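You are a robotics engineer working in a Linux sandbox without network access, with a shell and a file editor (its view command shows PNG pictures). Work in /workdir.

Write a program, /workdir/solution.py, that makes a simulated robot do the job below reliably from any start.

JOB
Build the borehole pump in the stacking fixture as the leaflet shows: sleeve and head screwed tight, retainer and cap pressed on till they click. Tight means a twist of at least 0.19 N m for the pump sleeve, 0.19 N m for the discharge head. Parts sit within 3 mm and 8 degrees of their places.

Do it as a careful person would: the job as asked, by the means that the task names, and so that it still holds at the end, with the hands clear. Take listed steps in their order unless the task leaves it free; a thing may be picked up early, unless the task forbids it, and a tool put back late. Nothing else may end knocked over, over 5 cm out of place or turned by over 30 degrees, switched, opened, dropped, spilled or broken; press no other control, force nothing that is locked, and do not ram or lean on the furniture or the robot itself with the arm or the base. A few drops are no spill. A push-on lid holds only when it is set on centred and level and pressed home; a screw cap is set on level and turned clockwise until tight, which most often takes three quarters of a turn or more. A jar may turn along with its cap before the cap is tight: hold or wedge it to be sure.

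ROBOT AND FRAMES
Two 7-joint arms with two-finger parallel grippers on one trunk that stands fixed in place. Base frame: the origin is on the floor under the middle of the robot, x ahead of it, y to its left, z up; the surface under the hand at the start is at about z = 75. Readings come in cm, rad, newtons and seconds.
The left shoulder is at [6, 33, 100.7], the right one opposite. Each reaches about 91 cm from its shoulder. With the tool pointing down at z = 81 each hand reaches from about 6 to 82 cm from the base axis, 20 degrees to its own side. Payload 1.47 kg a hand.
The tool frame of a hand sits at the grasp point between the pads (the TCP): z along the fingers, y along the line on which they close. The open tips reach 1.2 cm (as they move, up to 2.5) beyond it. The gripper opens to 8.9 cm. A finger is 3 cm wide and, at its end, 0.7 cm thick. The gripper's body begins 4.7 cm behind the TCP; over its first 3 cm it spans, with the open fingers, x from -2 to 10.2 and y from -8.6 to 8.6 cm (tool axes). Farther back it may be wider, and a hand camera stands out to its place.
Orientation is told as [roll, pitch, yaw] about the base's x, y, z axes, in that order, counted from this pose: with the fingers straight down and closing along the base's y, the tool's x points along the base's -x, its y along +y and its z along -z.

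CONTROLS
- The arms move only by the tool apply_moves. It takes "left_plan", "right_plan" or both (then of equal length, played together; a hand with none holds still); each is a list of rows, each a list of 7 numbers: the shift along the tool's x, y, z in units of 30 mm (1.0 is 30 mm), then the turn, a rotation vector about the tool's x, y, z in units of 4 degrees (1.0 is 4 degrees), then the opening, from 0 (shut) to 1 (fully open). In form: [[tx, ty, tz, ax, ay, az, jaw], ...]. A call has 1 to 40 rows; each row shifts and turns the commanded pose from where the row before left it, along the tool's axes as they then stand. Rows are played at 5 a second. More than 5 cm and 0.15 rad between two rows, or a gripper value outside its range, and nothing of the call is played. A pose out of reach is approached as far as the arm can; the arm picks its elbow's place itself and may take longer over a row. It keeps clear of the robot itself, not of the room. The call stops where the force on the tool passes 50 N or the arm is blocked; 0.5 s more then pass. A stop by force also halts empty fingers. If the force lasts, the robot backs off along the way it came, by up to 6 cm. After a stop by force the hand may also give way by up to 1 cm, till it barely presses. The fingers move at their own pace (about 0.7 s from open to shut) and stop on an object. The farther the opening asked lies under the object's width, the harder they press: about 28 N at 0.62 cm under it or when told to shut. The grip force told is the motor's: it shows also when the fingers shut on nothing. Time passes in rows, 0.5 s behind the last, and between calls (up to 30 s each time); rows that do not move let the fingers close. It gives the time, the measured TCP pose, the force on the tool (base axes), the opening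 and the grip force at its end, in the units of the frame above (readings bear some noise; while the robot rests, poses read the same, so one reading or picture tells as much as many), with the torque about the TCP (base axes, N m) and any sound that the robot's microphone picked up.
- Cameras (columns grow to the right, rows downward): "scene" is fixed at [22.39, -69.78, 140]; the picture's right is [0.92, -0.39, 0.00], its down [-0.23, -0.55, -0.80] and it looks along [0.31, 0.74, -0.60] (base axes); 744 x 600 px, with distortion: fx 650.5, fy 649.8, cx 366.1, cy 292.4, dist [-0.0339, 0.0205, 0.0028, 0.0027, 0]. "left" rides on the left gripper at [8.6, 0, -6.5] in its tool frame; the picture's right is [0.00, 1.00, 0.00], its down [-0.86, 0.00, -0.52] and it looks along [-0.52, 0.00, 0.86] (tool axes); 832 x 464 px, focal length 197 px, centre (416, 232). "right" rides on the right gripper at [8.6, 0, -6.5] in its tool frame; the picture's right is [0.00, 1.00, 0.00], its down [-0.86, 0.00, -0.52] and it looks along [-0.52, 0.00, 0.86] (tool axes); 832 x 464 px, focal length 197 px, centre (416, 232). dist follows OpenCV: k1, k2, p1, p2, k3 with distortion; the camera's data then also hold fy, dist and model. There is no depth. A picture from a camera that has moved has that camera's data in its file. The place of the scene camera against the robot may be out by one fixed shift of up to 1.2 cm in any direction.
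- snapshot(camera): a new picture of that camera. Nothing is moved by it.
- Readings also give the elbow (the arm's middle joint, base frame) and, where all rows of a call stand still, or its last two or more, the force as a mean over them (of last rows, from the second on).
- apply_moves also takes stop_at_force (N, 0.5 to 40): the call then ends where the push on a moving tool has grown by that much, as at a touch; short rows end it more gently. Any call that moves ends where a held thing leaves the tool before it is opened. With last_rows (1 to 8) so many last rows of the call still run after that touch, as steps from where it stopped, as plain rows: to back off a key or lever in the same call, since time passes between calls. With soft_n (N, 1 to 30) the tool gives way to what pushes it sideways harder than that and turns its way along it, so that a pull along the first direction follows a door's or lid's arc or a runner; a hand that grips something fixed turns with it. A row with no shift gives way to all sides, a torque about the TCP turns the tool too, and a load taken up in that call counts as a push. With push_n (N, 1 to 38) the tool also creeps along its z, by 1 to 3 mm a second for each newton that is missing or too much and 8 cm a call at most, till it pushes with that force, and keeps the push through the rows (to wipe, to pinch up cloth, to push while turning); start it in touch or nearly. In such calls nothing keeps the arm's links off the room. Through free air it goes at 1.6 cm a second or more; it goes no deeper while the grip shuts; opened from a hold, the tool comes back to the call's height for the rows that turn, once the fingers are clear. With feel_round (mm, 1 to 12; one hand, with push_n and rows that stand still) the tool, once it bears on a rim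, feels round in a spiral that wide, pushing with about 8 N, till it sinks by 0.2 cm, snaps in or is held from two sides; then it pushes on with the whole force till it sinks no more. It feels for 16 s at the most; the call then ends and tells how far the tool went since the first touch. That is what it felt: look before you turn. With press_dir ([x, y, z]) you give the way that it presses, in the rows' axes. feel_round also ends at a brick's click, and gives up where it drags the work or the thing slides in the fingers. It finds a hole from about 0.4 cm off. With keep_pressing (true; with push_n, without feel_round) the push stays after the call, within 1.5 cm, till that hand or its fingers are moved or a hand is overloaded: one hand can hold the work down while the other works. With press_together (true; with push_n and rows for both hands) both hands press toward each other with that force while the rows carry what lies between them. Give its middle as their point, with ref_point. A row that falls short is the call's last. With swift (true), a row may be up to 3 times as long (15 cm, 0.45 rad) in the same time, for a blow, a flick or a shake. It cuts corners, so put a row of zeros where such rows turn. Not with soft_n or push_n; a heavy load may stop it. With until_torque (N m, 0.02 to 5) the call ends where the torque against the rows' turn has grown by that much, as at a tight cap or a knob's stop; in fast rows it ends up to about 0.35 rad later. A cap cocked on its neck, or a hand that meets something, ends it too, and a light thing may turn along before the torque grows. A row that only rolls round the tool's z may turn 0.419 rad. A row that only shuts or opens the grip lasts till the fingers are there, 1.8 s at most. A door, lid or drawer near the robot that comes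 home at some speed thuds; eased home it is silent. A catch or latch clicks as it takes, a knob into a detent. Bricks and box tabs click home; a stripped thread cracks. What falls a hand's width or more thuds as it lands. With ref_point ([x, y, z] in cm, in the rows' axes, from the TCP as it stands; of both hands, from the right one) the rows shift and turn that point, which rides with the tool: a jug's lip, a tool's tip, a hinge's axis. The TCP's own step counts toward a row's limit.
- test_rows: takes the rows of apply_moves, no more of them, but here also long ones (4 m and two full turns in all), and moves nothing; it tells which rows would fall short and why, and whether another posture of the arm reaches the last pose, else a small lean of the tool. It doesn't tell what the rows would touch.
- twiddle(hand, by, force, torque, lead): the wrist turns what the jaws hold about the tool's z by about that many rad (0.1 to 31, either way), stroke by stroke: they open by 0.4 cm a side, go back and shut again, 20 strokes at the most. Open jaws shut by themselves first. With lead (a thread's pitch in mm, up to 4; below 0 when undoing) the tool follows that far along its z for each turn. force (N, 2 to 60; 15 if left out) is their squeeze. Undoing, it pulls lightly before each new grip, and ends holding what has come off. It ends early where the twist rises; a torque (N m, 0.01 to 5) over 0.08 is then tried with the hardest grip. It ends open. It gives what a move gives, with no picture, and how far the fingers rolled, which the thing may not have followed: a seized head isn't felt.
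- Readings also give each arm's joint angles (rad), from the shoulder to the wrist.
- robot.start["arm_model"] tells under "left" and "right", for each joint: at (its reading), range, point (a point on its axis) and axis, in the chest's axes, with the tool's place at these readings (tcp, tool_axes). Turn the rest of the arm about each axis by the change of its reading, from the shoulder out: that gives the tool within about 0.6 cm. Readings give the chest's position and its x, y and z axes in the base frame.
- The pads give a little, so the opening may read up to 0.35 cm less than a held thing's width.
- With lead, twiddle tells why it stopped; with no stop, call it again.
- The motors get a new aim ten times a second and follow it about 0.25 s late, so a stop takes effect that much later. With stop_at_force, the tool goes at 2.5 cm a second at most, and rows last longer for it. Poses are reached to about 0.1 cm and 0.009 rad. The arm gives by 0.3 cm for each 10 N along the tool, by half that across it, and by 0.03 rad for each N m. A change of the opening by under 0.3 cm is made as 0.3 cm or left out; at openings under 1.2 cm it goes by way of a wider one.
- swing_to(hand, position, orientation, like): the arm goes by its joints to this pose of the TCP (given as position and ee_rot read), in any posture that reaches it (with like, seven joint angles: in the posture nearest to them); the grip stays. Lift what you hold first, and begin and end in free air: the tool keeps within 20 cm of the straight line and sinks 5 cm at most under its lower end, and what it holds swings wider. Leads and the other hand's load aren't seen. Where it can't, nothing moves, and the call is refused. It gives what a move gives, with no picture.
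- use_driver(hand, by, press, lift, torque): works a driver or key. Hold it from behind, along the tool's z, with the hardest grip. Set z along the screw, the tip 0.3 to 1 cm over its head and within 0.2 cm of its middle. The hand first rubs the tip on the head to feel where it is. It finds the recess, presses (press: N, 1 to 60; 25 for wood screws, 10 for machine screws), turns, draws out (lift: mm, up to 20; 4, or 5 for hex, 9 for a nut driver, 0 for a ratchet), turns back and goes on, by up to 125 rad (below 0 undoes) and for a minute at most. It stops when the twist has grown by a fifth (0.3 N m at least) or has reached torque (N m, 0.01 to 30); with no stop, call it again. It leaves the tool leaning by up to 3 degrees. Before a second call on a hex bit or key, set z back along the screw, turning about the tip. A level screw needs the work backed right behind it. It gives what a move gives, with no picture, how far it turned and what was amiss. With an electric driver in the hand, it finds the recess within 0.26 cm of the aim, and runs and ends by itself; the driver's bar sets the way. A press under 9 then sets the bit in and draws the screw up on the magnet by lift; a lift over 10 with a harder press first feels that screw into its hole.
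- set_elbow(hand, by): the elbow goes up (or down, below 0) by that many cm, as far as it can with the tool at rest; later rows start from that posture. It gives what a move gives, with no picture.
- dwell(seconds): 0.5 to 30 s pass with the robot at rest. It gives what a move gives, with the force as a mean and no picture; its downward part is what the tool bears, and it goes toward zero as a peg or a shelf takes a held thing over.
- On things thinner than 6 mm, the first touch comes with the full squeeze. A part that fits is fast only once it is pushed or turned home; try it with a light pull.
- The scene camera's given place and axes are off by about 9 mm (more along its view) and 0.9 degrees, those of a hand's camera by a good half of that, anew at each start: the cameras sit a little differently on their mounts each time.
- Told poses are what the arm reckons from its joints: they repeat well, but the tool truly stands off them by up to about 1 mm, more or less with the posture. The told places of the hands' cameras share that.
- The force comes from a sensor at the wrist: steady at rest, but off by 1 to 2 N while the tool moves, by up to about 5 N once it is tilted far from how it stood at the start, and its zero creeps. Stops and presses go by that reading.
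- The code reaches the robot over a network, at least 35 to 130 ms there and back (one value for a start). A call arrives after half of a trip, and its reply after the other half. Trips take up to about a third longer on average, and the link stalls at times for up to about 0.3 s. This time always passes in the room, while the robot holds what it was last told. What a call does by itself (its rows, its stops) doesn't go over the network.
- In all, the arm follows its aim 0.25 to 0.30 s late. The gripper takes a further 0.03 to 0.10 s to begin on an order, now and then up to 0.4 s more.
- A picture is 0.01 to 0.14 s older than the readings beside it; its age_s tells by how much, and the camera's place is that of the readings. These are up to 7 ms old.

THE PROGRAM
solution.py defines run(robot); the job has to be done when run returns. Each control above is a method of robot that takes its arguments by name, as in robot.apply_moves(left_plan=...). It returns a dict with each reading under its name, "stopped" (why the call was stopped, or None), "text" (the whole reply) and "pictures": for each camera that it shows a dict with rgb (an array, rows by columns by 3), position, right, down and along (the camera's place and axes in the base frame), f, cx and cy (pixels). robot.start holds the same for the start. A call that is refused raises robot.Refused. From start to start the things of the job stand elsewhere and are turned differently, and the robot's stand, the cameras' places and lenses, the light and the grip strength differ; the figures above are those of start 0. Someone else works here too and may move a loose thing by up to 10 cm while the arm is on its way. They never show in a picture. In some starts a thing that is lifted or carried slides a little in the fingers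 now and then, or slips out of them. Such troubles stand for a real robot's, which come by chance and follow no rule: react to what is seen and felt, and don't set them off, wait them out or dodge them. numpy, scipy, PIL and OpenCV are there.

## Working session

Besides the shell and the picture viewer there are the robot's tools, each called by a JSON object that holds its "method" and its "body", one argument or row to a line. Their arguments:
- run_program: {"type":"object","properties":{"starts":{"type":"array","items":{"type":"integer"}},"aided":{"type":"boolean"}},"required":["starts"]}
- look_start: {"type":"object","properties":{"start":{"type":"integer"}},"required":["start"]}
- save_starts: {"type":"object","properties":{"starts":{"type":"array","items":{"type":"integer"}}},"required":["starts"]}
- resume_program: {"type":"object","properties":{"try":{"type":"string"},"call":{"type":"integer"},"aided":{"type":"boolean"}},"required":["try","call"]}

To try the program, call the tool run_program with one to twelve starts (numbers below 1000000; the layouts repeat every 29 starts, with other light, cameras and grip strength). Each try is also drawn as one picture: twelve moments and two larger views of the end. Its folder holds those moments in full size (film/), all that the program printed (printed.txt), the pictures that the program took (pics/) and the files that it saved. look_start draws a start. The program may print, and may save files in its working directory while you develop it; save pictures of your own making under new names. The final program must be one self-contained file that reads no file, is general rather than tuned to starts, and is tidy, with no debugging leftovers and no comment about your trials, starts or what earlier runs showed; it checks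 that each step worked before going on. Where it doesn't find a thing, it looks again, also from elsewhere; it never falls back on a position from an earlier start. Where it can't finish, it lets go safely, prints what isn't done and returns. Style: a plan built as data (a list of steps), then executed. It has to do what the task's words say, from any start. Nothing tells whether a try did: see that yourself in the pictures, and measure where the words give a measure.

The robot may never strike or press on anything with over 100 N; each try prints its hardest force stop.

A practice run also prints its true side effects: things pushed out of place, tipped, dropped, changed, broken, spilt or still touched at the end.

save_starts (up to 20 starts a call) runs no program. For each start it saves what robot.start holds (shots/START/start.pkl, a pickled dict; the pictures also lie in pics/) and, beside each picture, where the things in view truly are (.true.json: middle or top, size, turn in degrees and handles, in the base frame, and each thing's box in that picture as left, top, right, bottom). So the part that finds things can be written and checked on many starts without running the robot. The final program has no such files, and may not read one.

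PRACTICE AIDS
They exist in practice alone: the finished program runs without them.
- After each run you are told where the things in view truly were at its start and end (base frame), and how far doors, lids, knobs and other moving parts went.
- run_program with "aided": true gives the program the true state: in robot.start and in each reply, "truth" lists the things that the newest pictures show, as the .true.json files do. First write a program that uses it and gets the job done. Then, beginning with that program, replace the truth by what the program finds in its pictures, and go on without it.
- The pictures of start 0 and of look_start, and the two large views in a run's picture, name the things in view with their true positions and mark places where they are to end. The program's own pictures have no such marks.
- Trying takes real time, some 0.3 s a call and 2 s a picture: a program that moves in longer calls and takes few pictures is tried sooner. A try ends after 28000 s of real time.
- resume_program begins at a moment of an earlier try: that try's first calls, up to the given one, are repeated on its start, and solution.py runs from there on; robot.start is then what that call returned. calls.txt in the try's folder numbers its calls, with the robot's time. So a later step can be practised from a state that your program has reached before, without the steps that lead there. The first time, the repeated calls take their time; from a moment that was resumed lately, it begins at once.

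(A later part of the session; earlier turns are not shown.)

{"method": "run_program", "body": {
  "starts": [9,19,23,24,25,26,28,0],
  "aided": true
}}

```text
start 9: the program ran to its end; ended at 834 s after 319 calls; force stops 0; side effects: none; picture: runs/020_start9/film.png
truly, at the start (base frame, cm): intake housing middle [29.4, 2.2, 77.8], turned -107.0 degrees; pump shaft middle [55.4, 13.4, 82.5], turned -86.0 degrees; stage impeller middle [64.6, 20.7, 76.2], turned 9.0 degrees; stage diffuser middle [40.6, 10.9, 76.2], turned 40.0 degrees; stage impeller middle [36.9, 22.0, 76.2], turned 148.0 degrees; stage diffuser middle [55.9, -36.4, 76.2], turned -135.0 degrees; stage impeller middle [27.3, 27.5, 76.2], turned 11.0 degrees; stage diffuser middle [30.0, -15.5, 76.2], turned 164.0 degrees; stage impeller middle [41.4, 37.8, 76.2], turned -157.0 degrees; stage diffuser middle [57.9, -3.4, 76.2], turned 91.0 degrees; top bearing middle [31.7, 13.1, 75.8], turned 169.0 degrees; valve poppet middle [53.9, -18.7, 76.8], turned 49.0 degrees; pump sleeve middle [39.5, -2.5, 77.7], turned 97.0 degrees; discharge head middle [45.0, -14.7, 77.5], turned 76.0 degrees; valve retainer middle [31.9, -26.0, 75.9], turned 23.0 degrees; outlet cap middle [43.6, -33.0, 75.6], turned 0.0 degrees
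truly, at the end (base frame, cm): intake housing middle [48.0, 0.0, 78.8], turned -91.0 degrees; pump shaft middle [59.8, 14.5, 77.3], turned -102.0 degrees; stage impeller middle [64.6, 20.7, 76.2], turned 9.0 degrees; stage diffuser middle [37.9, 14.7, 76.2], turned 47.0 degrees; stage impeller middle [36.9, 22.0, 76.2], turned 148.0 degrees; stage diffuser middle [55.9, -36.4, 76.2], turned -135.0 degrees; stage impeller middle [27.3, 27.5, 76.2], turned 11.0 degrees; stage diffuser middle [30.0, -15.5, 76.2], turned 164.0 degrees; stage impeller middle [41.4, 37.8, 76.2], turned -157.0 degrees; stage diffuser middle [57.9, -3.4, 76.2], turned 91.0 degrees; top bearing middle [31.7, 13.1, 75.8], turned 169.0 degrees; valve poppet middle [53.9, -18.7, 76.8], turned 49.0 degrees; pump sleeve middle [37.1, -2.8, 77.7], turned -173.0 degrees; discharge head middle [45.0, -14.7, 77.5], turned 76.0 degrees; valve retainer middle [31.9, -26.0, 75.9], turned 23.0 degrees; outlet cap middle [43.6, -33.0, 75.6], turned 0.0 degrees
Trying again: the housing slipped out of the fingers
Trying again: the fingers did not close on the housing
Trying again: the shaft slipped out of the fingers
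Trying again: the shaft is not where it was seen
Stopped: the shaft cannot be taken hold of. Not fitted: shaft, impeller, diffuser, impeller, diffuser, impeller, diffuser, impeller, diffuser, bearing, sleeve, head, poppet, retainer, cap.

start 19: the program ran to its end; ended at 1157 s after 502 calls; force stops 0; side effects: bp sleeve was dropped, not set down; bp head was dropped, not set down; picture: runs/020_start19/film.png
truly, at the start (base frame, cm): intake housing middle [42.7, 37.2, 77.8], turned 133.0 degrees; pump shaft middle [64.0, 17.8, 82.5], turned -74.0 degrees; stage impeller middle [49.0, 28.6, 76.2], turned 122.0 degrees; stage diffuser middle [45.1, 0.8, 76.2], turned 40.0 degrees; stage impeller middle [44.9, 16.5, 76.2], turned 177.0 degrees; stage diffuser middle [61.7, -7.9, 76.2], turned -78.0 degrees; stage impeller middle [43.8, 9.3, 76.2], turned 37.0 degrees; stage diffuser middle [59.3, -33.1, 76.2], turned -79.0 degrees; stage impeller middle [57.1, 34.3, 76.2], turned 143.0 degrees; stage diffuser middle [54.0, -24.0, 76.2], turned -81.0 degrees; top bearing middle [71.0, 33.3, 75.8], turned 101.0 degrees; valve poppet middle [43.8, -18.2, 76.8], turned -4.0 degrees; pump sleeve middle [73.4, -22.7, 77.7], turned 151.0 degrees; discharge head middle [48.1, -34.5, 77.5], turned -9.0 degrees; valve retainer middle [46.7, -6.9, 75.9], turned -47.0 degrees; outlet cap middle [38.3, -32.8, 75.6], turned -161.0 degrees
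truly, at the end (base frame, cm): intake housing middle [58.0, 5.0, 78.8], turned 92.0 degrees; pump shaft middle [58.0, 5.0, 85.9], turned -86.0 degrees; stage diffuser middle [57.9, 5.0, 85.2], turned 119.0 degrees; stage impeller middle [58.0, 5.1, 90.0], turned 154.0 degrees; stage diffuser middle [58.1, 5.0, 82.8], turned -60.0 degrees; stage diffuser middle [58.0, 5.0, 87.6], turned -46.0 degrees; stage diffuser middle [58.0, 5.1, 90.0], turned -63.0 degrees; top bearing middle [58.0, 5.0, 92.0], turned 150.0 degrees; valve poppet middle [58.0, 5.0, 96.5], turned 12.0 degrees; pump sleeve middle [58.0, 5.0, 87.3], turned 12.0 degrees; discharge head middle [58.0, 5.0, 95.0], turned 13.0 degrees; valve retainer middle [58.0, 5.0, 97.8], turned -47.0 degrees; outlet cap middle [58.0, 5.0, 98.4], turned -131.0 degrees
Trying again: the housing slipped out of the fingers
Trying again: the diffuser slipped out of the fingers
Trying again: the bearing slipped out of the fingers
Trying again: the sleeve slipped out of the fingers
Trying again: the sleeve slipped out of the fingers
Trying again: the sleeve slipped out of the fingers
Trying again: the head slipped out of the fingers
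The pump is built.

start 23: the program ran to its end; ended at 1439 s after 706 calls; force stops 0; side effects: none; picture: runs/020_start23/film.png
truly, at the start (base frame, cm): intake housing middle [48.2, 15.9, 77.8], turned -31.0 degrees; pump shaft middle [58.6, 15.7, 82.5], turned -80.0 degrees; stage impeller middle [44.3, 33.6, 76.2], turned -133.0 degrees; stage diffuser middle [37.3, 11.9, 76.2], turned -84.0 degrees; stage impeller middle [60.5, 24.0, 76.2], turned 135.0 degrees; stage diffuser middle [34.2, -30.2, 76.2], turned -146.0 degrees; stage impeller middle [63.0, 6.5, 76.2], turned -79.0 degrees; stage diffuser middle [33.4, -10.9, 76.2], turned 178.0 degrees; stage impeller middle [36.6, 33.9, 76.2], turned 160.0 degrees; stage diffuser middle [50.0, -36.8, 76.2], turned -157.0 degrees; top bearing middle [51.4, 24.3, 75.8], turned 88.0 degrees; valve poppet middle [41.3, -3.4, 76.8], turned 85.0 degrees; pump sleeve middle [47.5, -13.7, 77.7], turned 150.0 degrees; discharge head middle [42.2, -25.5, 77.5], turned 173.0 degrees; valve retainer middle [42.9, 4.2, 75.9], turned 180.0 degrees; outlet cap middle [68.5, -32.4, 75.6], turned -158.0 degrees
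truly, at the end (base frame, cm): intake housing middle [53.0, 0.0, 78.8], turned 31.0 degrees; pump shaft middle [53.0, 0.0, 85.9], turned -93.0 degrees; stage diffuser middle [53.0, 0.0, 82.8], turned -88.0 degrees; stage diffuser middle [53.0, 0.0, 90.0], turned 136.0 degrees; stage impeller middle [53.0, 0.0, 90.0], turned -92.0 degrees; stage diffuser middle [52.9, 0.0, 87.6], turned -127.0 degrees; stage diffuser middle [52.9, 0.0, 85.2], turned 169.0 degrees; top bearing middle [53.0, 0.0, 92.0], turned 68.0 degrees; valve poppet middle [53.0, 0.1, 96.5], turned 69.0 degrees; pump sleeve middle [53.0, 0.0, 87.3], turned -166.0 degrees; discharge head middle [53.0, 0.0, 95.0], turned -117.0 degrees; outlet cap middle [53.0, 0.0, 98.4], turned -139.0 degrees
Trying again: the housing slipped out of the fingers
Trying again: the impeller slipped out of the fingers
Trying again: the diffuser slipped out of the fingers
Trying again: the head slipped out of the fingers
Trying again: the sleeve slipped out of the fingers
Trying again: the sleeve slipped out of the fingers
Trying again: the sleeve does not come to rest on its seat
The pump is built.

start 24: the program ran to its end; ended at 1173 s after 557 calls; force stops 0; side effects: bp sleeve was dropped, not set down; picture: runs/020_start24/film.png
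truly, at the start (base frame, cm): intake housing middle [36.0, 17.2, 77.8], turned -149.0 degrees; pump shaft middle [59.5, 6.6, 82.5], turned -90.0 degrees; stage impeller middle [34.9, 1.1, 76.2], turned 3.0 degrees; stage diffuser middle [54.3, -28.9, 76.2], turned -7.0 degrees; stage impeller middle [41.5, 6.0, 76.2], turned 176.0 degrees; stage diffuser middle [63.5, -50.1, 76.2], turned 33.0 degrees; stage impeller middle [40.5, 30.4, 76.2], turned 42.0 degrees; stage diffuser middle [35.8, -10.7, 76.2], turned -44.0 degrees; stage impeller middle [50.5, 23.6, 76.2], turned 86.0 degrees; stage diffuser middle [61.5, -16.9, 76.2], turned 173.0 degrees; top bearing middle [51.0, 12.5, 75.8], turned -70.0 degrees; valve poppet middle [62.2, -39.8, 76.8], turned -110.0 degrees; pump sleeve middle [75.6, -37.1, 77.7], turned -76.0 degrees; discharge head middle [38.4, -31.4, 77.5], turned -86.0 degrees; valve retainer middle [39.5, -51.6, 75.9], turned 58.0 degrees; outlet cap middle [53.4, -17.8, 75.6], turned -107.0 degrees
truly, at the end (base frame, cm): intake housing middle [53.0, -5.0, 78.8], turned -149.0 degrees; pump shaft middle [53.0, -5.0, 85.9], turned -103.0 degrees; stage diffuser middle [53.0, -5.0, 82.8], turned 25.0 degrees; stage impeller middle [53.0, -5.0, 90.0], turned 137.0 degrees; stage diffuser middle [53.0, -5.0, 87.6], turned 82.0 degrees; stage diffuser middle [53.0, -5.0, 85.2], turned -98.0 degrees; stage diffuser middle [53.0, -4.9, 90.0], turned 161.0 degrees; top bearing middle [53.0, -5.0, 92.0], turned -83.0 degrees; pump sleeve middle [53.0, -5.0, 87.3], turned -37.0 degrees; discharge head middle [53.0, -5.0, 95.0], turned -54.0 degrees; outlet cap middle [53.0, -5.0, 98.4], turned -94.0 degrees
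Trying again: the impeller slipped out of the fingers
Trying again: the sleeve slipped out of the fingers
Trying again: the sleeve slipped out of the fingers
Trying again: the sleeve slipped out of the fingers
Trying again: the sleeve slipped out of the fingers
Trying again: the sleeve slipped out of the fingers
The pump is built.

start 25: the program ran to its end; ended at 276 s after 108 calls; force stops 0; side effects: bp diffuser is still touched; picture: runs/020_start25/film.png
truly, at the start (base frame, cm): intake housing middle [30.6, 23.1, 77.8], turned 118.0 degrees; pump shaft middle [44.9, 30.3, 82.5], turned -74.0 degrees; stage impeller middle [44.5, 38.6, 76.2], turned -32.0 degrees; stage diffuser middle [27.6, -29.8, 76.2], turned 52.0 degrees; stage impeller middle [23.7, 32.4, 76.2], turned -17.0 degrees; stage diffuser middle [32.6, 0.9, 76.2], turned -16.0 degrees; stage impeller middle [30.2, 43.4, 76.2], turned 159.0 degrees; stage diffuser middle [24.2, 7.8, 76.2], turned -161.0 degrees; stage impeller middle [30.3, 33.7, 76.2], turned -87.0 degrees; stage diffuser middle [33.6, 12.1, 76.2], turned 49.0 degrees; top bearing middle [54.4, 43.7, 75.8], turned 12.0 degrees; valve poppet middle [50.0, -16.7, 76.8], turned -168.0 degrees; pump sleeve middle [42.7, -30.8, 77.7], turned -46.0 degrees; discharge head middle [42.1, -5.6, 77.5], turned 76.0 degrees; valve retainer middle [41.9, -16.1, 75.9], turned -163.0 degrees; outlet cap middle [31.2, -10.0, 75.6], turned -134.0 degrees
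truly, at the end (base frame, cm): intake housing middle [31.2, 4.2, 77.7], turned -12.0 degrees; pump shaft middle [44.9, 30.3, 82.5], turned -74.0 degrees; stage impeller middle [44.5, 38.6, 76.2], turned -32.0 degrees; stage diffuser middle [27.6, -29.8, 76.2], turned 52.0 degrees; stage impeller middle [23.7, 32.4, 76.2], turned -17.0 degrees; stage diffuser middle [32.6, -1.5, 76.2], turned -17.0 degrees; stage impeller middle [30.2, 43.4, 76.2], turned 159.0 degrees; stage diffuser middle [0.4, 24.7, 75.2], turned -149.0 degrees; stage impeller middle [30.3, 33.7, 76.2], turned -87.0 degrees; stage diffuser middle [36.8, 4.6, 76.8], turned 137.0 degrees; top bearing middle [54.4, 43.7, 75.8], turned 12.0 degrees; valve poppet middle [50.0, -16.7, 76.8], turned -168.0 degrees; pump sleeve middle [42.7, -30.8, 77.7], turned -46.0 degrees; discharge head middle [42.1, -5.6, 77.5], turned 76.0 degrees; valve retainer middle [41.9, -16.1, 75.9], turned -163.0 degrees; outlet cap middle [31.2, -10.0, 75.6], turned -134.0 degrees
Trying again: the housing slipped out of the fingers
Trying again: the housing slipped out of the fingers
Stopped: the housing cannot be taken hold of. Not fitted: housing, shaft, impeller, diffuser, impeller, diffuser, impeller, diffuser, impeller, diffuser, bearing, sleeve, head, poppet, retainer, cap.

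start 26: the program ran to its end; ended at 1109 s after 507 calls; force stops 0; side effects: none; picture: runs/020_start26/film.png
truly, at the start (base frame, cm): intake housing middle [58.3, 40.0, 77.8], turned -68.0 degrees; pump shaft middle [68.4, 11.8, 82.5], turned -65.0 degrees; stage impeller middle [43.0, -1.9, 76.2], turned -103.0 degrees; stage diffuser middle [37.0, 18.5, 76.2], turned -173.0 degrees; stage impeller middle [44.9, 36.7, 76.2], turned 93.0 degrees; stage diffuser middle [63.9, -40.2, 76.2], turned 171.0 degrees; stage impeller middle [68.1, -3.7, 76.2], turned -158.0 degrees; stage diffuser middle [43.1, -45.6, 76.2], turned -95.0 degrees; stage impeller middle [59.4, 20.2, 76.2], turned 104.0 degrees; stage diffuser middle [43.9, -28.6, 76.2], turned 83.0 degrees; top bearing middle [48.7, 8.2, 75.8], turned 166.0 degrees; valve poppet middle [42.1, -9.6, 76.8], turned -164.0 degrees; pump sleeve middle [42.1, -19.2, 77.7], turned 0.0 degrees; discharge head middle [55.5, -20.9, 77.5], turned -115.0 degrees; valve retainer middle [56.4, -13.1, 75.9], turned 140.0 degrees; outlet cap middle [63.7, -22.6, 75.6], turned -23.0 degrees
truly, at the end (base frame, cm): intake housing middle [58.0, 0.0, 78.8], turned -89.0 degrees; pump shaft middle [58.0, 0.0, 85.9], turned -90.0 degrees; stage diffuser middle [58.0, 0.0, 90.0], turned -159.0 degrees; top bearing middle [58.0, 0.0, 92.0], turned 152.0 degrees; valve poppet middle [58.0, 0.0, 96.5], turned -162.0 degrees; pump sleeve middle [58.0, 0.0, 87.3], turned -19.0 degrees; discharge head middle [58.0, 0.0, 95.0], turned 120.0 degrees; valve retainer middle [58.0, 0.0, 97.8], turned -163.0 degrees; outlet cap middle [58.0, 0.0, 98.4], turned -7.0 degrees
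Trying again: the diffuser slipped out of the fingers
Trying again: the impeller has been moved
Trying again: the bearing slipped out of the fingers
Trying again: the sleeve slipped out of the fingers
Trying again: the sleeve slipped out of the fingers
Trying again: the head slipped out of the fingers
Trying again: the head slipped out of the fingers
The pump is built.

start 28: the program ran to its end; ended at 1268 s after 552 calls; force stops 0; side effects: none; picture: runs/020_start28/film.png
truly, at the start (base frame, cm): intake housing middle [43.1, 10.2, 77.8], turned -125.0 degrees; pump shaft middle [56.4, 17.3, 82.5], turned -104.0 degrees; stage impeller middle [52.7, 27.0, 76.2], turned -98.0 degrees; stage diffuser middle [36.1, -15.5, 76.2], turned 55.0 degrees; stage impeller middle [33.9, 7.6, 76.2], turned -114.0 degrees; stage diffuser middle [33.3, -37.3, 76.2], turned 145.0 degrees; stage impeller middle [33.2, 27.0, 76.2], turned -32.0 degrees; stage diffuser middle [44.4, -9.6, 76.2], turned 120.0 degrees; stage impeller middle [63.4, 33.6, 76.2], turned -45.0 degrees; stage diffuser middle [51.4, -42.7, 76.2], turned 17.0 degrees; top bearing middle [32.7, 16.1, 75.8], turned 65.0 degrees; valve poppet middle [43.1, -36.3, 76.8], turned 118.0 degrees; pump sleeve middle [57.7, -24.0, 77.7], turned -98.0 degrees; discharge head middle [47.7, -20.3, 77.5], turned -100.0 degrees; valve retainer middle [50.3, -31.7, 75.9], turned -71.0 degrees; outlet cap middle [32.4, -24.5, 75.6], turned 93.0 degrees
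truly, at the end (base frame, cm): intake housing middle [53.0, 0.0, 78.8], turned -29.0 degrees; valve poppet middle [53.1, 0.0, 96.5], turned 148.0 degrees; pump sleeve middle [53.0, 0.0, 87.3], turned 18.0 degrees; discharge head middle [53.0, 0.0, 95.0], turned -87.0 degrees; valve retainer middle [53.0, 0.0, 97.8], turned -41.0 degrees; outlet cap middle [53.0, 0.0, 98.4], turned 123.0 degrees
Trying again: the housing is not where it was seen
Trying again: the housing slipped out of the fingers
Trying again: the shaft slipped out of the fingers
Trying again: the bearing slipped out of the fingers
Trying again: the head slipped out of the fingers
Trying again: the head slipped out of the fingers
Trying again: the head slipped out of the fingers
The pump is built.

start 0: the program ran to its end; ended at 1342 s after 580 calls; force stops 0; side effects: none; picture: runs/020_start0/film.png
truly, at the start (base frame, cm): intake housing middle [46.4, 23.5, 77.8], turned 50.0 degrees; pump shaft middle [56.1, 29.0, 82.5], turned -69.0 degrees; stage impeller middle [34.5, 18.3, 76.2], turned -118.0 degrees; stage diffuser middle [61.5, 3.9, 76.2], turned -112.0 degrees; stage impeller middle [48.6, 42.1, 76.2], turned -40.0 degrees; stage diffuser middle [39.2, 8.6, 76.2], turned 151.0 degrees; stage impeller middle [35.3, 27.2, 76.2], turned 56.0 degrees; stage diffuser middle [32.0, -23.6, 76.2], turned 154.0 degrees; stage impeller middle [38.3, 39.9, 76.2], turned 140.0 degrees; stage diffuser middle [40.5, -1.8, 76.2], turned -76.0 degrees; top bearing middle [60.5, 19.0, 75.8], turned 55.0 degrees; valve poppet middle [57.4, -8.6, 76.8], turned 36.0 degrees; pump sleeve middle [74.0, -23.1, 77.7], turned -69.0 degrees; discharge head middle [41.6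, -20.3, 77.5], turned -53.0 degrees; valve retainer middle [50.3, -12.7, 75.9], turned -90.0 degrees; outlet cap middle [50.9, -24.4, 75.6], turned 150.0 degrees
truly, at the end (base frame, cm): intake housing middle [53.0, 10.1, 78.8], turned 30.0 degrees; pump shaft middle [53.0, 10.0, 85.9], turned -90.0 degrees; stage diffuser middle [53.0, 10.0, 90.0], turned -24.0 degrees; stage diffuser middle [53.0, 10.1, 82.8], turned 168.0 degrees; stage impeller middle [53.0, 10.1, 90.0], turned 30.0 degrees; stage diffuser middle [53.1, 10.0, 87.6], turned 77.0 degrees; stage diffuser middle [53.1, 10.0, 85.2], turned -137.0 degrees; top bearing middle [53.0, 10.0, 92.0], turned -54.0 degrees; valve poppet middle [53.0, 10.1, 96.5], turned 53.0 degrees; pump sleeve middle [53.0, 10.1, 87.3], turned 44.0 degrees; discharge head middle [53.0, 10.1, 95.0], turned -39.0 degrees; valve retainer middle [53.0, 10.1, 97.8], turned -77.0 degrees; outlet cap middle [53.0, 10.1, 98.4], turned 180.0 degrees; shaft block middle [56.1, 29.1, 76.2], turned -69.0 degrees
Trying again: the housing slipped out of the fingers
Trying again: the housing slipped out of the fingers
Trying again: the bearing slipped out of the fingers
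Trying again: the bearing slipped out of the fingers
Trying again: the sleeve slipped out of the fingers
Trying again: the head slipped out of the fingers
Trying again: the head slipped out of the fingers
Trying again: the head slipped out of the fingers
The pump is built.
```

```bash
cd /workdir && ls && wc -l src/*.py && cat build.sh && cat dev/lg.sh && ls -d */ | head -50
```

```text
build.sh
dev
pics
runs
shots
solution.py
src
start0
view
    49 src/a_head.py
   106 src/b_view.py
   187 src/c_survey.py
   184 src/d_fit.py
    53 src/d_shapes.py
   185 src/e_parts.py
   307 src/f_motion.py
   172 src/g_bench.py
    47 src/h_plan.py
   188 src/i_scout.py
   239 src/j_handler.py
   287 src/k_builder.py
  2004 total
#!/bin/bash
# usage: build.sh [final | extra dev files]
cd /workdir
if [ "$1" = final ]; then cat src/*.py > solution.py; else cat src/*.py dev/z_debug.py "$@" > solution.py; fi
python3 -c "import ast,sys; exec(compile(open('solution.py').read(),'solution.py','exec'),{'__name__':'x'})" && wc -l solution.py
#!/bin/bash
# lg.sh run [from-call] [to-call]: the log without routine lines
awk -v a=${2:-0} -v b=${3:-99999} '{n=substr($1,2)+0} n>=a && n<=b' /workdir/runs/$1/log.txt | sed "s/stops so far: [0-9]*, the hardest at [0-9]* N//" | grep -v -E "touch F|> +F " | sed 's/ tilt \[0.0, 0.0\]//; s/  */ /g' | cut -c1-${W:-210}
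dev/
pics/
runs/
shots/
src/
start0/
view/
```

```bash
cd /workdir && cat src/a_head.py src/b_view.py src/c_survey.py
```

```text
"""Builds the borehole pump in the stacking fixture, in the order of the leaflet.

Lengths are in cm and angles in rad, unless a name or comment says otherwise.
"""
from dataclasses import dataclass, field
from functools import cached_property
from itertools import islice

import cv2
import numpy as np
from scipy import ndimage, optimize
from scipy.spatial.transform import Rotation

BENCH_Z = 75.0
UP = np.array([0.0, 0.0, 1.0])
TOOL_DOWN = np.diag([-1.0, 1.0, -1.0])
FULL_GAP = 8.9
LEAFLET_WIDTH, LEAFLET_SLANT, LEAFLET_LEAN = 42.0, 29.7, np.radians(30)


def turn(rotvec):
    return cv2.Rodrigues(np.asarray(rotvec, float))[0]


def rotvec_of(matrix):
    return Rotation.from_matrix(matrix).as_rotvec()


def heading(angle):
    angle = np.asarray(angle, float)
    return np.stack([np.cos(angle), np.sin(angle), np.zeros_like(angle)], -1)


def wrap(angle, period=2 * np.pi):
    return (angle + period / 2) % period - period / 2


def ramp(value, zero, one):
    return np.clip((value - zero) / (one - zero), 0.0, 1.0)


def tip_reach(gap):
    """How far the fingertips reach beyond the TCP at this opening."""
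    return float(np.interp(gap, [0, 2.0, 3.5, 5.3, 7.0, FULL_GAP], [2.48, 2.5, 2.42, 2.18, 1.82, 1.2]))


def box_corners(xs, ys, zs):
    return np.array([[x, y, z] for x in xs for y in ys for z in zs], float)


# ---------------------------------------------------------------- pictures

class View:
    """One picture of a hand camera, with the tool pose it was taken from."""

    def __init__(self, picture, tool_pos, tool_rot, gap, mount):
        self.rgb = picture["rgb"]
        self.told_pos = np.array(picture["position"], float)
        self.told_axes = np.array([picture[k] for k in ("right", "down", "along")], float)
        self.f, self.centre = picture["f"], np.array([picture["cx"], picture["cy"]])
        self.tool_pos, self.tool_rot, self.gap = tool_pos, tool_rot, gap
        self.mount = mount
        self.screens = []    # convex bodies that stood in the way when it was taken
        self._masks = {}

    def camera(self, mount=None):
        """Place and axes of the camera, with the error of its mount (shift, rotation vector) taken out."""
        mount = self.mount if mount is None else mount
        return self.told_pos + mount[:3] @ self.told_axes, turn(mount[3:6]) @ self.told_axes

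    def project(self, points, mount=None):
        pos, axes = self.camera(mount)
        local = (np.asarray(points, float) - pos) @ axes.T
        return self.centre - 0.5 + self.f * local[..., :2] / np.maximum(local[..., 2:], 0.5)

    def sample(self, image, pixels, outside=0.0):
        pixels = np.asarray(pixels, np.float32)
        if not pixels.size:
            return np.zeros(pixels.shape[:-1] + image.shape[2:], np.float32)
        flat = pixels.reshape(-1, pixels.shape[-2], 2) if pixels.ndim > 2 else pixels[None]
        out = cv2.remap(image, flat, None, cv2.INTER_LINEAR, borderValue=outside)
        return out.reshape(pixels.shape[:-1] + image.shape[2:])

    def paint(self, mask, points, value=0, grow=0):
        """Fills the outline of a convex body in a mask."""
        pos, axes = self.camera()
        if ((points - pos) @ axes[2]).max() < 1:
            return
        hull = cv2.convexHull(np.clip(self.project(points), -4000, 4000).round().astype(np.int32))
        cv2.fillConvexPoly(mask, hull, value)
        if grow:
            cv2.polylines(mask, [hull], True, value, 2 * grow + 1)

    def free_mask(self, grow):
        """1 where the picture is not covered by the hand itself."""
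        mount, mask = self._masks.get(grow, (None, None))
        if mount == self.mount.tobytes():
            return mask
        mask = np.ones(self.rgb.shape[:2], np.float32)
        self._masks[grow] = (self.mount.tobytes(), mask)
        mask[:3], mask[-3:], mask[:, :3], mask[:, -3:] = 0, 0, 0, 0
        half, tip = self.gap / 2, tip_reach(self.gap)
        bodies = [box_corners((-2.3, 2.3), (-5.2, 5.2), (-8, -4.5))]
        for side in (-1, 1):
            pad = box_corners((-1.5, 1.5), (side * half, side * (half + 0.7)), (tip - 3.9, tip))
            back = box_corners((-1.0, 1.0), (side * (half + 1.4),), (tip - 3.9, tip - 0.9))
            link = box_corners((-1.4, 1.4), (side * half, side * (half + 1.8)), (tip - 4.8, tip - 3.8))
            root = box_corners((-1.4, 1.4), (side * 1.4, side * (half + 4.8)), (-6.5, -4.8))
            bodies += [np.vstack([pad, back]), np.vstack([link, root])]
        for body in bodies:
            self.paint(mask, self.tool_pos + body @ self.tool_rot.T, 0, grow)
        return mask

    def worth(self, points):
        """How well this view shows these points: more when they are near and nothing hides them."""
        return self.sample(self.free_mask(4), self.project(points)).mean() ** 3 \
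            / np.linalg.norm(points.mean(0) - self.camera()[0])

    def smooth(self):
        return cv2.GaussianBlur(self.rgb.astype(np.float32), (0, 0), 0.6)

    @cached_property
    def slopes(self):
        return [cv2.Scharr(self.smooth(), cv2.CV_32F, dx, 1 - dx, scale=1 / 32) for dx in (1, 0)]

    def colour(self, name):
        """How much each pixel belongs to a colour class, from 0 to 1."""
        return self.classes[name] * np.float32(1 / 255)

    @cached_property
    def classes(self):
        red, green, blue = cv2.split(self.smooth())
        on_bench = (blue > 1.8 * red + 15) & (blue > green)
        unit = np.median(blue[on_bench]) if on_bench.sum() > 2000 else 115.0
        value = np.maximum(np.maximum(red, green), blue) / unit
        cool = (blue - red) / (blue + red + 20)
        leafy = (green - red) / (green + red + 20)
        bluish = (blue - green) / (blue + green + 20)
        neutral = ramp(cool, 0.32, 0.2) * ramp(cool, -0.26, -0.17) * ramp(leafy, 0.3, 0.2)
        classes = {
            "bench": ramp(cool, 0.2, 0.34) * ramp(bluish, -0.1, 0.0),
            "red": ramp(leafy, -0.22, -0.34),
            "green": ramp(leafy, 0.12, 0.26) * ramp(bluish, -0.04, -0.14),
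            "yellow": ramp(bluish, -0.17, -0.28) * ramp(leafy, 0.16, 0.06) * ramp(leafy, -0.32, -0.22),
            "wood": ramp(cool, -0.06, -0.15) * ramp(bluish, -0.33, -0.24) * ramp(leafy, -0.3, -0.2)
            * ramp(leafy, -0.01, -0.06) * ramp(value, 1.8, 1.5),
            "black": ramp(value, 0.58, 0.42) * ramp(cool, 0.36, 0.22) * ramp(cool, -0.3, -0.18),
            "dark": ramp(value, 0.7, 0.5),
            "grey": ramp(cool, 0.36, 0.24) * ramp(cool, -0.16, -0.08) * ramp(value, 0.3, 0.45)
            * ramp(value, 1.45, 1.1),
            "steel": neutral * ramp(value, 0.35, 0.6),
            "white": neutral * ramp(value, 0.7, 1.1),
        }
        return {name: (255 * share + 0.5).astype(np.uint8) for name, share in classes.items()}


# ---------------------------------------------------------------- finding things on the bench

@dataclass
class Leaflet:
    """The leaning leaflet: the middle of its foot, and the heading along which it leans back."""
    foot: np.ndarray
    yaw: float

    def points(self, across, up):
        back, side = heading(self.yaw), heading(self.yaw + np.pi / 2)
        slant = back * np.sin(LEAFLET_LEAN) + UP * np.cos(LEAFLET_LEAN)
        return self.foot + np.multiply.outer(across, side) + np.multiply.outer(up, slant)

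    def corners(self):
        half = LEAFLET_WIDTH / 2
        face = self.points(np.array([-half, half, -half, half]), np.array([0, 0, LEAFLET_SLANT, LEAFLET_SLANT]))
        return np.vstack([face, face[:2] + 19 * heading(self.yaw)])


def find_leaflet(views):
    """Fits the white sheet's lower and side edges."""
    half = LEAFLET_WIDTH / 2
    across, up = np.linspace(-half + 1, half - 1, 21), np.linspace(1, 22, 10)
    layers = [(v, v.colour("white"), v.free_mask(14)) for v in views]

    def score(poses, step):
        inner, outer = [], []
        for x, y, yaw in poses:
            sheet = Leaflet(np.array([x, y, BENCH_Z + 0.2]), yaw)
            for store, d in ((inner, step), (outer, -step)):
                store.append(np.vstack([sheet.points(across, np.full(21, d)),
                                        sheet.points(np.full(10, half - d), up),
                                        sheet.points(np.full(10, d - half), up)]))
        total, count = 0.0, 8.0
        for view, white, free in layers:
            a, b = view.project(np.array(inner)), view.project(np.array(outer))
            seen = view.sample(free, a) * view.sample(free, b)
            total = total + ((view.sample(white, a) - view.sample(white, b)) * seen).sum(1)
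            count = count + seen.sum(1)
        return total / count

    def grid(centre, spans, steps):
        axes = [c + np.arange(-s, s + 1e-6, d) for c, s, d in zip(centre, spans, steps)]
        return np.stack(np.meshgrid(*axes), -1).reshape(-1, 3)

    best = np.array([68.0, 0.0, 0.0])
    for spans, steps, step in (((26, 36, 0.3), (2, 3, 0.1), 2.0), ((2.4, 3.2, 0.1), (0.6, 0.8, 0.025), 0.9),
                               ((0.6, 0.8, 0.025), (0.2, 0.2, 0.008), 0.5)):
        poses = grid(best, spans, steps)
        scores = score(poses, step)
        best = poses[scores.argmax()]
    return Leaflet(np.array([best[0], best[1], BENCH_Z + 0.2]), best[2])


def ring(radius, z, count=12):
    return radius * heading(np.arange(count) * 2 * np.pi / count) + z * UP


def outline_pairs(low, high):
    """Pairs of points around a body of which at least one shows what lies beside it, from any side."""
    return np.stack([low, high], 1)


def round_pattern(inside, outside):
    """inside: (colour, radius, height) rings that show that colour; outside: (radius, height) of foot and top."""
    rings = [(colour, ring(r, z)) for colour, r, z in inside]
    return rings, outline_pairs(ring(*outside[0]), ring(*outside[1]))


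def sleeve_pattern(yaw):
    along, side = heading(yaw), heading(yaw + np.pi / 2)
    grid = np.array([a * along + b * side for a in np.linspace(-6, 6, 7) for b in (-1.9, 0, 1.9)])
    edge = np.array([a * along + b * side for a in np.linspace(-5, 5, 5) for b in (-3.6, 3.6)]
                    + [a * along + b * side for a in (-7.6, 7.6) for b in (-1, 0, 1)])
    return [("steel", grid + 2.7 * UP), ("white", grid[1::3] + 4.5 * UP)], outline_pairs(edge + UP, edge + 4.4 * UP)


def fixture_pattern():
    grid = box_corners(np.linspace(-4.7, 4.7, 6), np.linspace(-5.7, 5.7, 7), [1.0])
    edge = np.vstack([box_corners((-6.4, 6.4), np.linspace(-5, 5, 5), [0]),
                      box_corners(np.linspace(-4, 4, 5), (-7.4, 7.4), [0])])
    return [("grey", grid)], outline_pairs(edge, edge + UP)


PATTERNS = {
    "cap": round_pattern([("red", 0.6, 1.3), ("red", 1.7, 0.8)], [(2.8, 0), (2.8, 1.3)]),
    "retainer": round_pattern([("green", 1.1, 1.8), ("green", 1.45, 1.3)], [(2.2, 0.4), (2.4, 1.8)]),
    "bearing": round_pattern([("yellow", 2.2, 0.7), ("yellow", 2.2, 1.1), ("yellow", 0.7, 1.4)],
                             [(3.0, 0), (3.0, 1.3)]),
    "head": round_pattern([("yellow", 1.7, 5.0), ("yellow", 1.7, 4.0), ("yellow", 2.4, 2.8)], [(3.4, 1.5), (2.7, 5)]),
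    "shaft": round_pattern([("wood", 1.4, 2.2), ("wood", 1.8, 1.0), ("wood", 2.6, 0.6)], [(4.6, 0), (4.6, 0.6)]),
    "diffuser": round_pattern([("black", 1.3, 2.3), ("black", 2.0, 2.3), ("black", 2.0, 0.8)], [(3.0, 0), (3.0, 2.4)]),
    "housing": round_pattern([("white", 1.5, 5.6), ("white", 2.0, 5.6), ("steel", 2.4, 4.4), ("steel", 2.2, 2.4)],
                             [(3.4, 1.2), (3.4, 5.2)]),
    "sleeve": round_pattern([("dark", 0.9, 13.4), ("dark", 1.9, 13.4)], [(3.3, 13.4), (3.6, 13.4)]),
    "impeller": round_pattern([("white", 1.6, 0.9), ("white", 1.35, 0.9), ("steel", 0.7, 2.0)], [(2.6, 0), (2.6, 1)]),
    "poppet": round_pattern([("white", 0.9, 0.9), ("white", 0.3, 2.2), ("white", 0.3, 3.4)], [(1.85, 0.8), (1.2, 3.7)]),
}
SURROUND = {"cap": "red", "retainer": "green", "bearing": "yellow", "head": "yellow", "shaft": "wood",
            "diffuser": "black", "sleeve": "dark"}


class Finder:
    """Matches the parts' patterns against some views, on a grid of places over the bench."""
    CELL = 0.4

    def __init__(self, views, low, high, screens=()):
        self.views, self.pad = views, int(9 / self.CELL)
        self.xs, self.ys = (np.arange(low[i] - 9, high[i] + 9, self.CELL) for i in (0, 1))
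        self.plane = np.stack(np.meshgrid(self.xs, self.ys, [BENCH_Z], indexing="ij"), -1)[:, :, 0]
        self.free = [v.free_mask(4 if v.mount.any() else 14).copy() for v in views]
        self.taken = [np.zeros_like(f) for f in self.free]
        for view, free in zip(views, self.free):
            for screen in list(screens) + view.screens:
                view.paint(free, screen, 0, 1)
        self.layers = {}

    def end_at(self, edge):
        """Leaves out what the views show on the robot's side of the bench's edge."""
        for view, free in zip(self.views, self.free):
            eye, axes = view.camera()
            across, down, along = axes @ [eye[2] - BENCH_Z, 0, edge - eye[0]]
            rows, columns = np.indices(free.shape)
            free *= across * (columns - view.centre[0]) + down * (rows - view.centre[1]) + along * view.f > 0

    def explain(self, *bodies):
        """Marks convex bodies as known, so that their pixels count for no other part."""
        for view, taken in zip(self.views, self.taken):
            for body in bodies:
                view.paint(taken, body, 1, 1)
        self.layers = {}

    def layer(self, index, colour, point):
        """What the view shows at this offset from each place of the grid."""
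        height = round(point[2] * 5) / 5
        key = (index, colour, height)
        if key not in self.layers:
            view, free, taken = self.views[index], self.free[index], self.taken[index]
            if colour == "seen":
                image = free * (1 - 0.6 * taken)
            elif colour == "thing":
                image = free * (1 - taken) * (1 - view.colour("bench")) * (1 - view.colour("black"))
            else:
                image = free * (1 - taken) * view.colour(colour)
            self.layers[key] = view.sample(image, view.project(self.plane + height * UP))
        i, j = self.pad + int(round(point[0] / self.CELL)), self.pad + int(round(point[1] / self.CELL))
        return self.layers[key][i:i + len(self.xs) - 2 * self.pad, j:j + len(self.ys) - 2 * self.pad]

    def scores(self, pattern, surround="thing"):
        rings, pairs = pattern
        total, weights = 0.0, 0.02
        for index, view in enumerate(self.views):
            shown = np.mean([np.mean([self.layer(index, c, p) for p in points], 0) for c, points in rings], 0)
            seen = np.mean([np.mean([self.layer(index, "seen", p) for p in points[::2]], 0) for _, points in rings], 0)
            beside = np.mean([np.minimum(self.layer(index, surround, a), self.layer(index, surround, b))
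                              for a, b in pairs], 0)
            sight = self.plane[self.pad:-self.pad, self.pad:-self.pad] - view.camera()[0]
            steep = (sight[..., 2] ** 2 / (sight ** 2).sum(-1)) ** 1.5
            weight = steep * ramp(seen, 0.3, 1.0) ** 2
            total = total + weight * (shown / np.maximum(seen, 0.3) - beside)
            weights = weights + weight
        return total / weights

    def peaks(self, scores, count, apart=3.5):
        """The best places of a score map, as (position, score)."""
        scores, found = ndimage.gaussian_filter(scores, 0.6), []
        places = self.plane[self.pad:-self.pad, self.pad:-self.pad]
        for _ in range(count):
            best = np.unravel_index(scores.argmax(), scores.shape)
            found.append((places[best].copy(), float(scores[best])))
            scores[np.linalg.norm(places - places[best], axis=-1) < apart] = -1
        return found

    def find(self, kind, count=1):
        """The best matches of a standing part, as (place on the bench, score)."""
        pattern = fixture_pattern() if kind == "fixture" else PATTERNS[kind]
        return self.peaks(self.scores(pattern, "grey" if kind == "fixture" else SURROUND.get(kind, "thing")), count)

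    def find_turned(self, patterns, surround, count):
        """The best matches among the patterns of several headings, as (place, score, scores of the headings)."""
        scores = np.array([self.scores(pattern, surround) for pattern in patterns])
        found = []
        for place, score in self.peaks(scores.max(0), count, 6.0):
            i, j = np.round((place - self.plane[self.pad, self.pad])[:2] / self.CELL).astype(int)
            found.append((place, score, scores[:, max(i - 1, 0):i + 2, max(j - 1, 0):j + 2].max((1, 2))))
        return found
```

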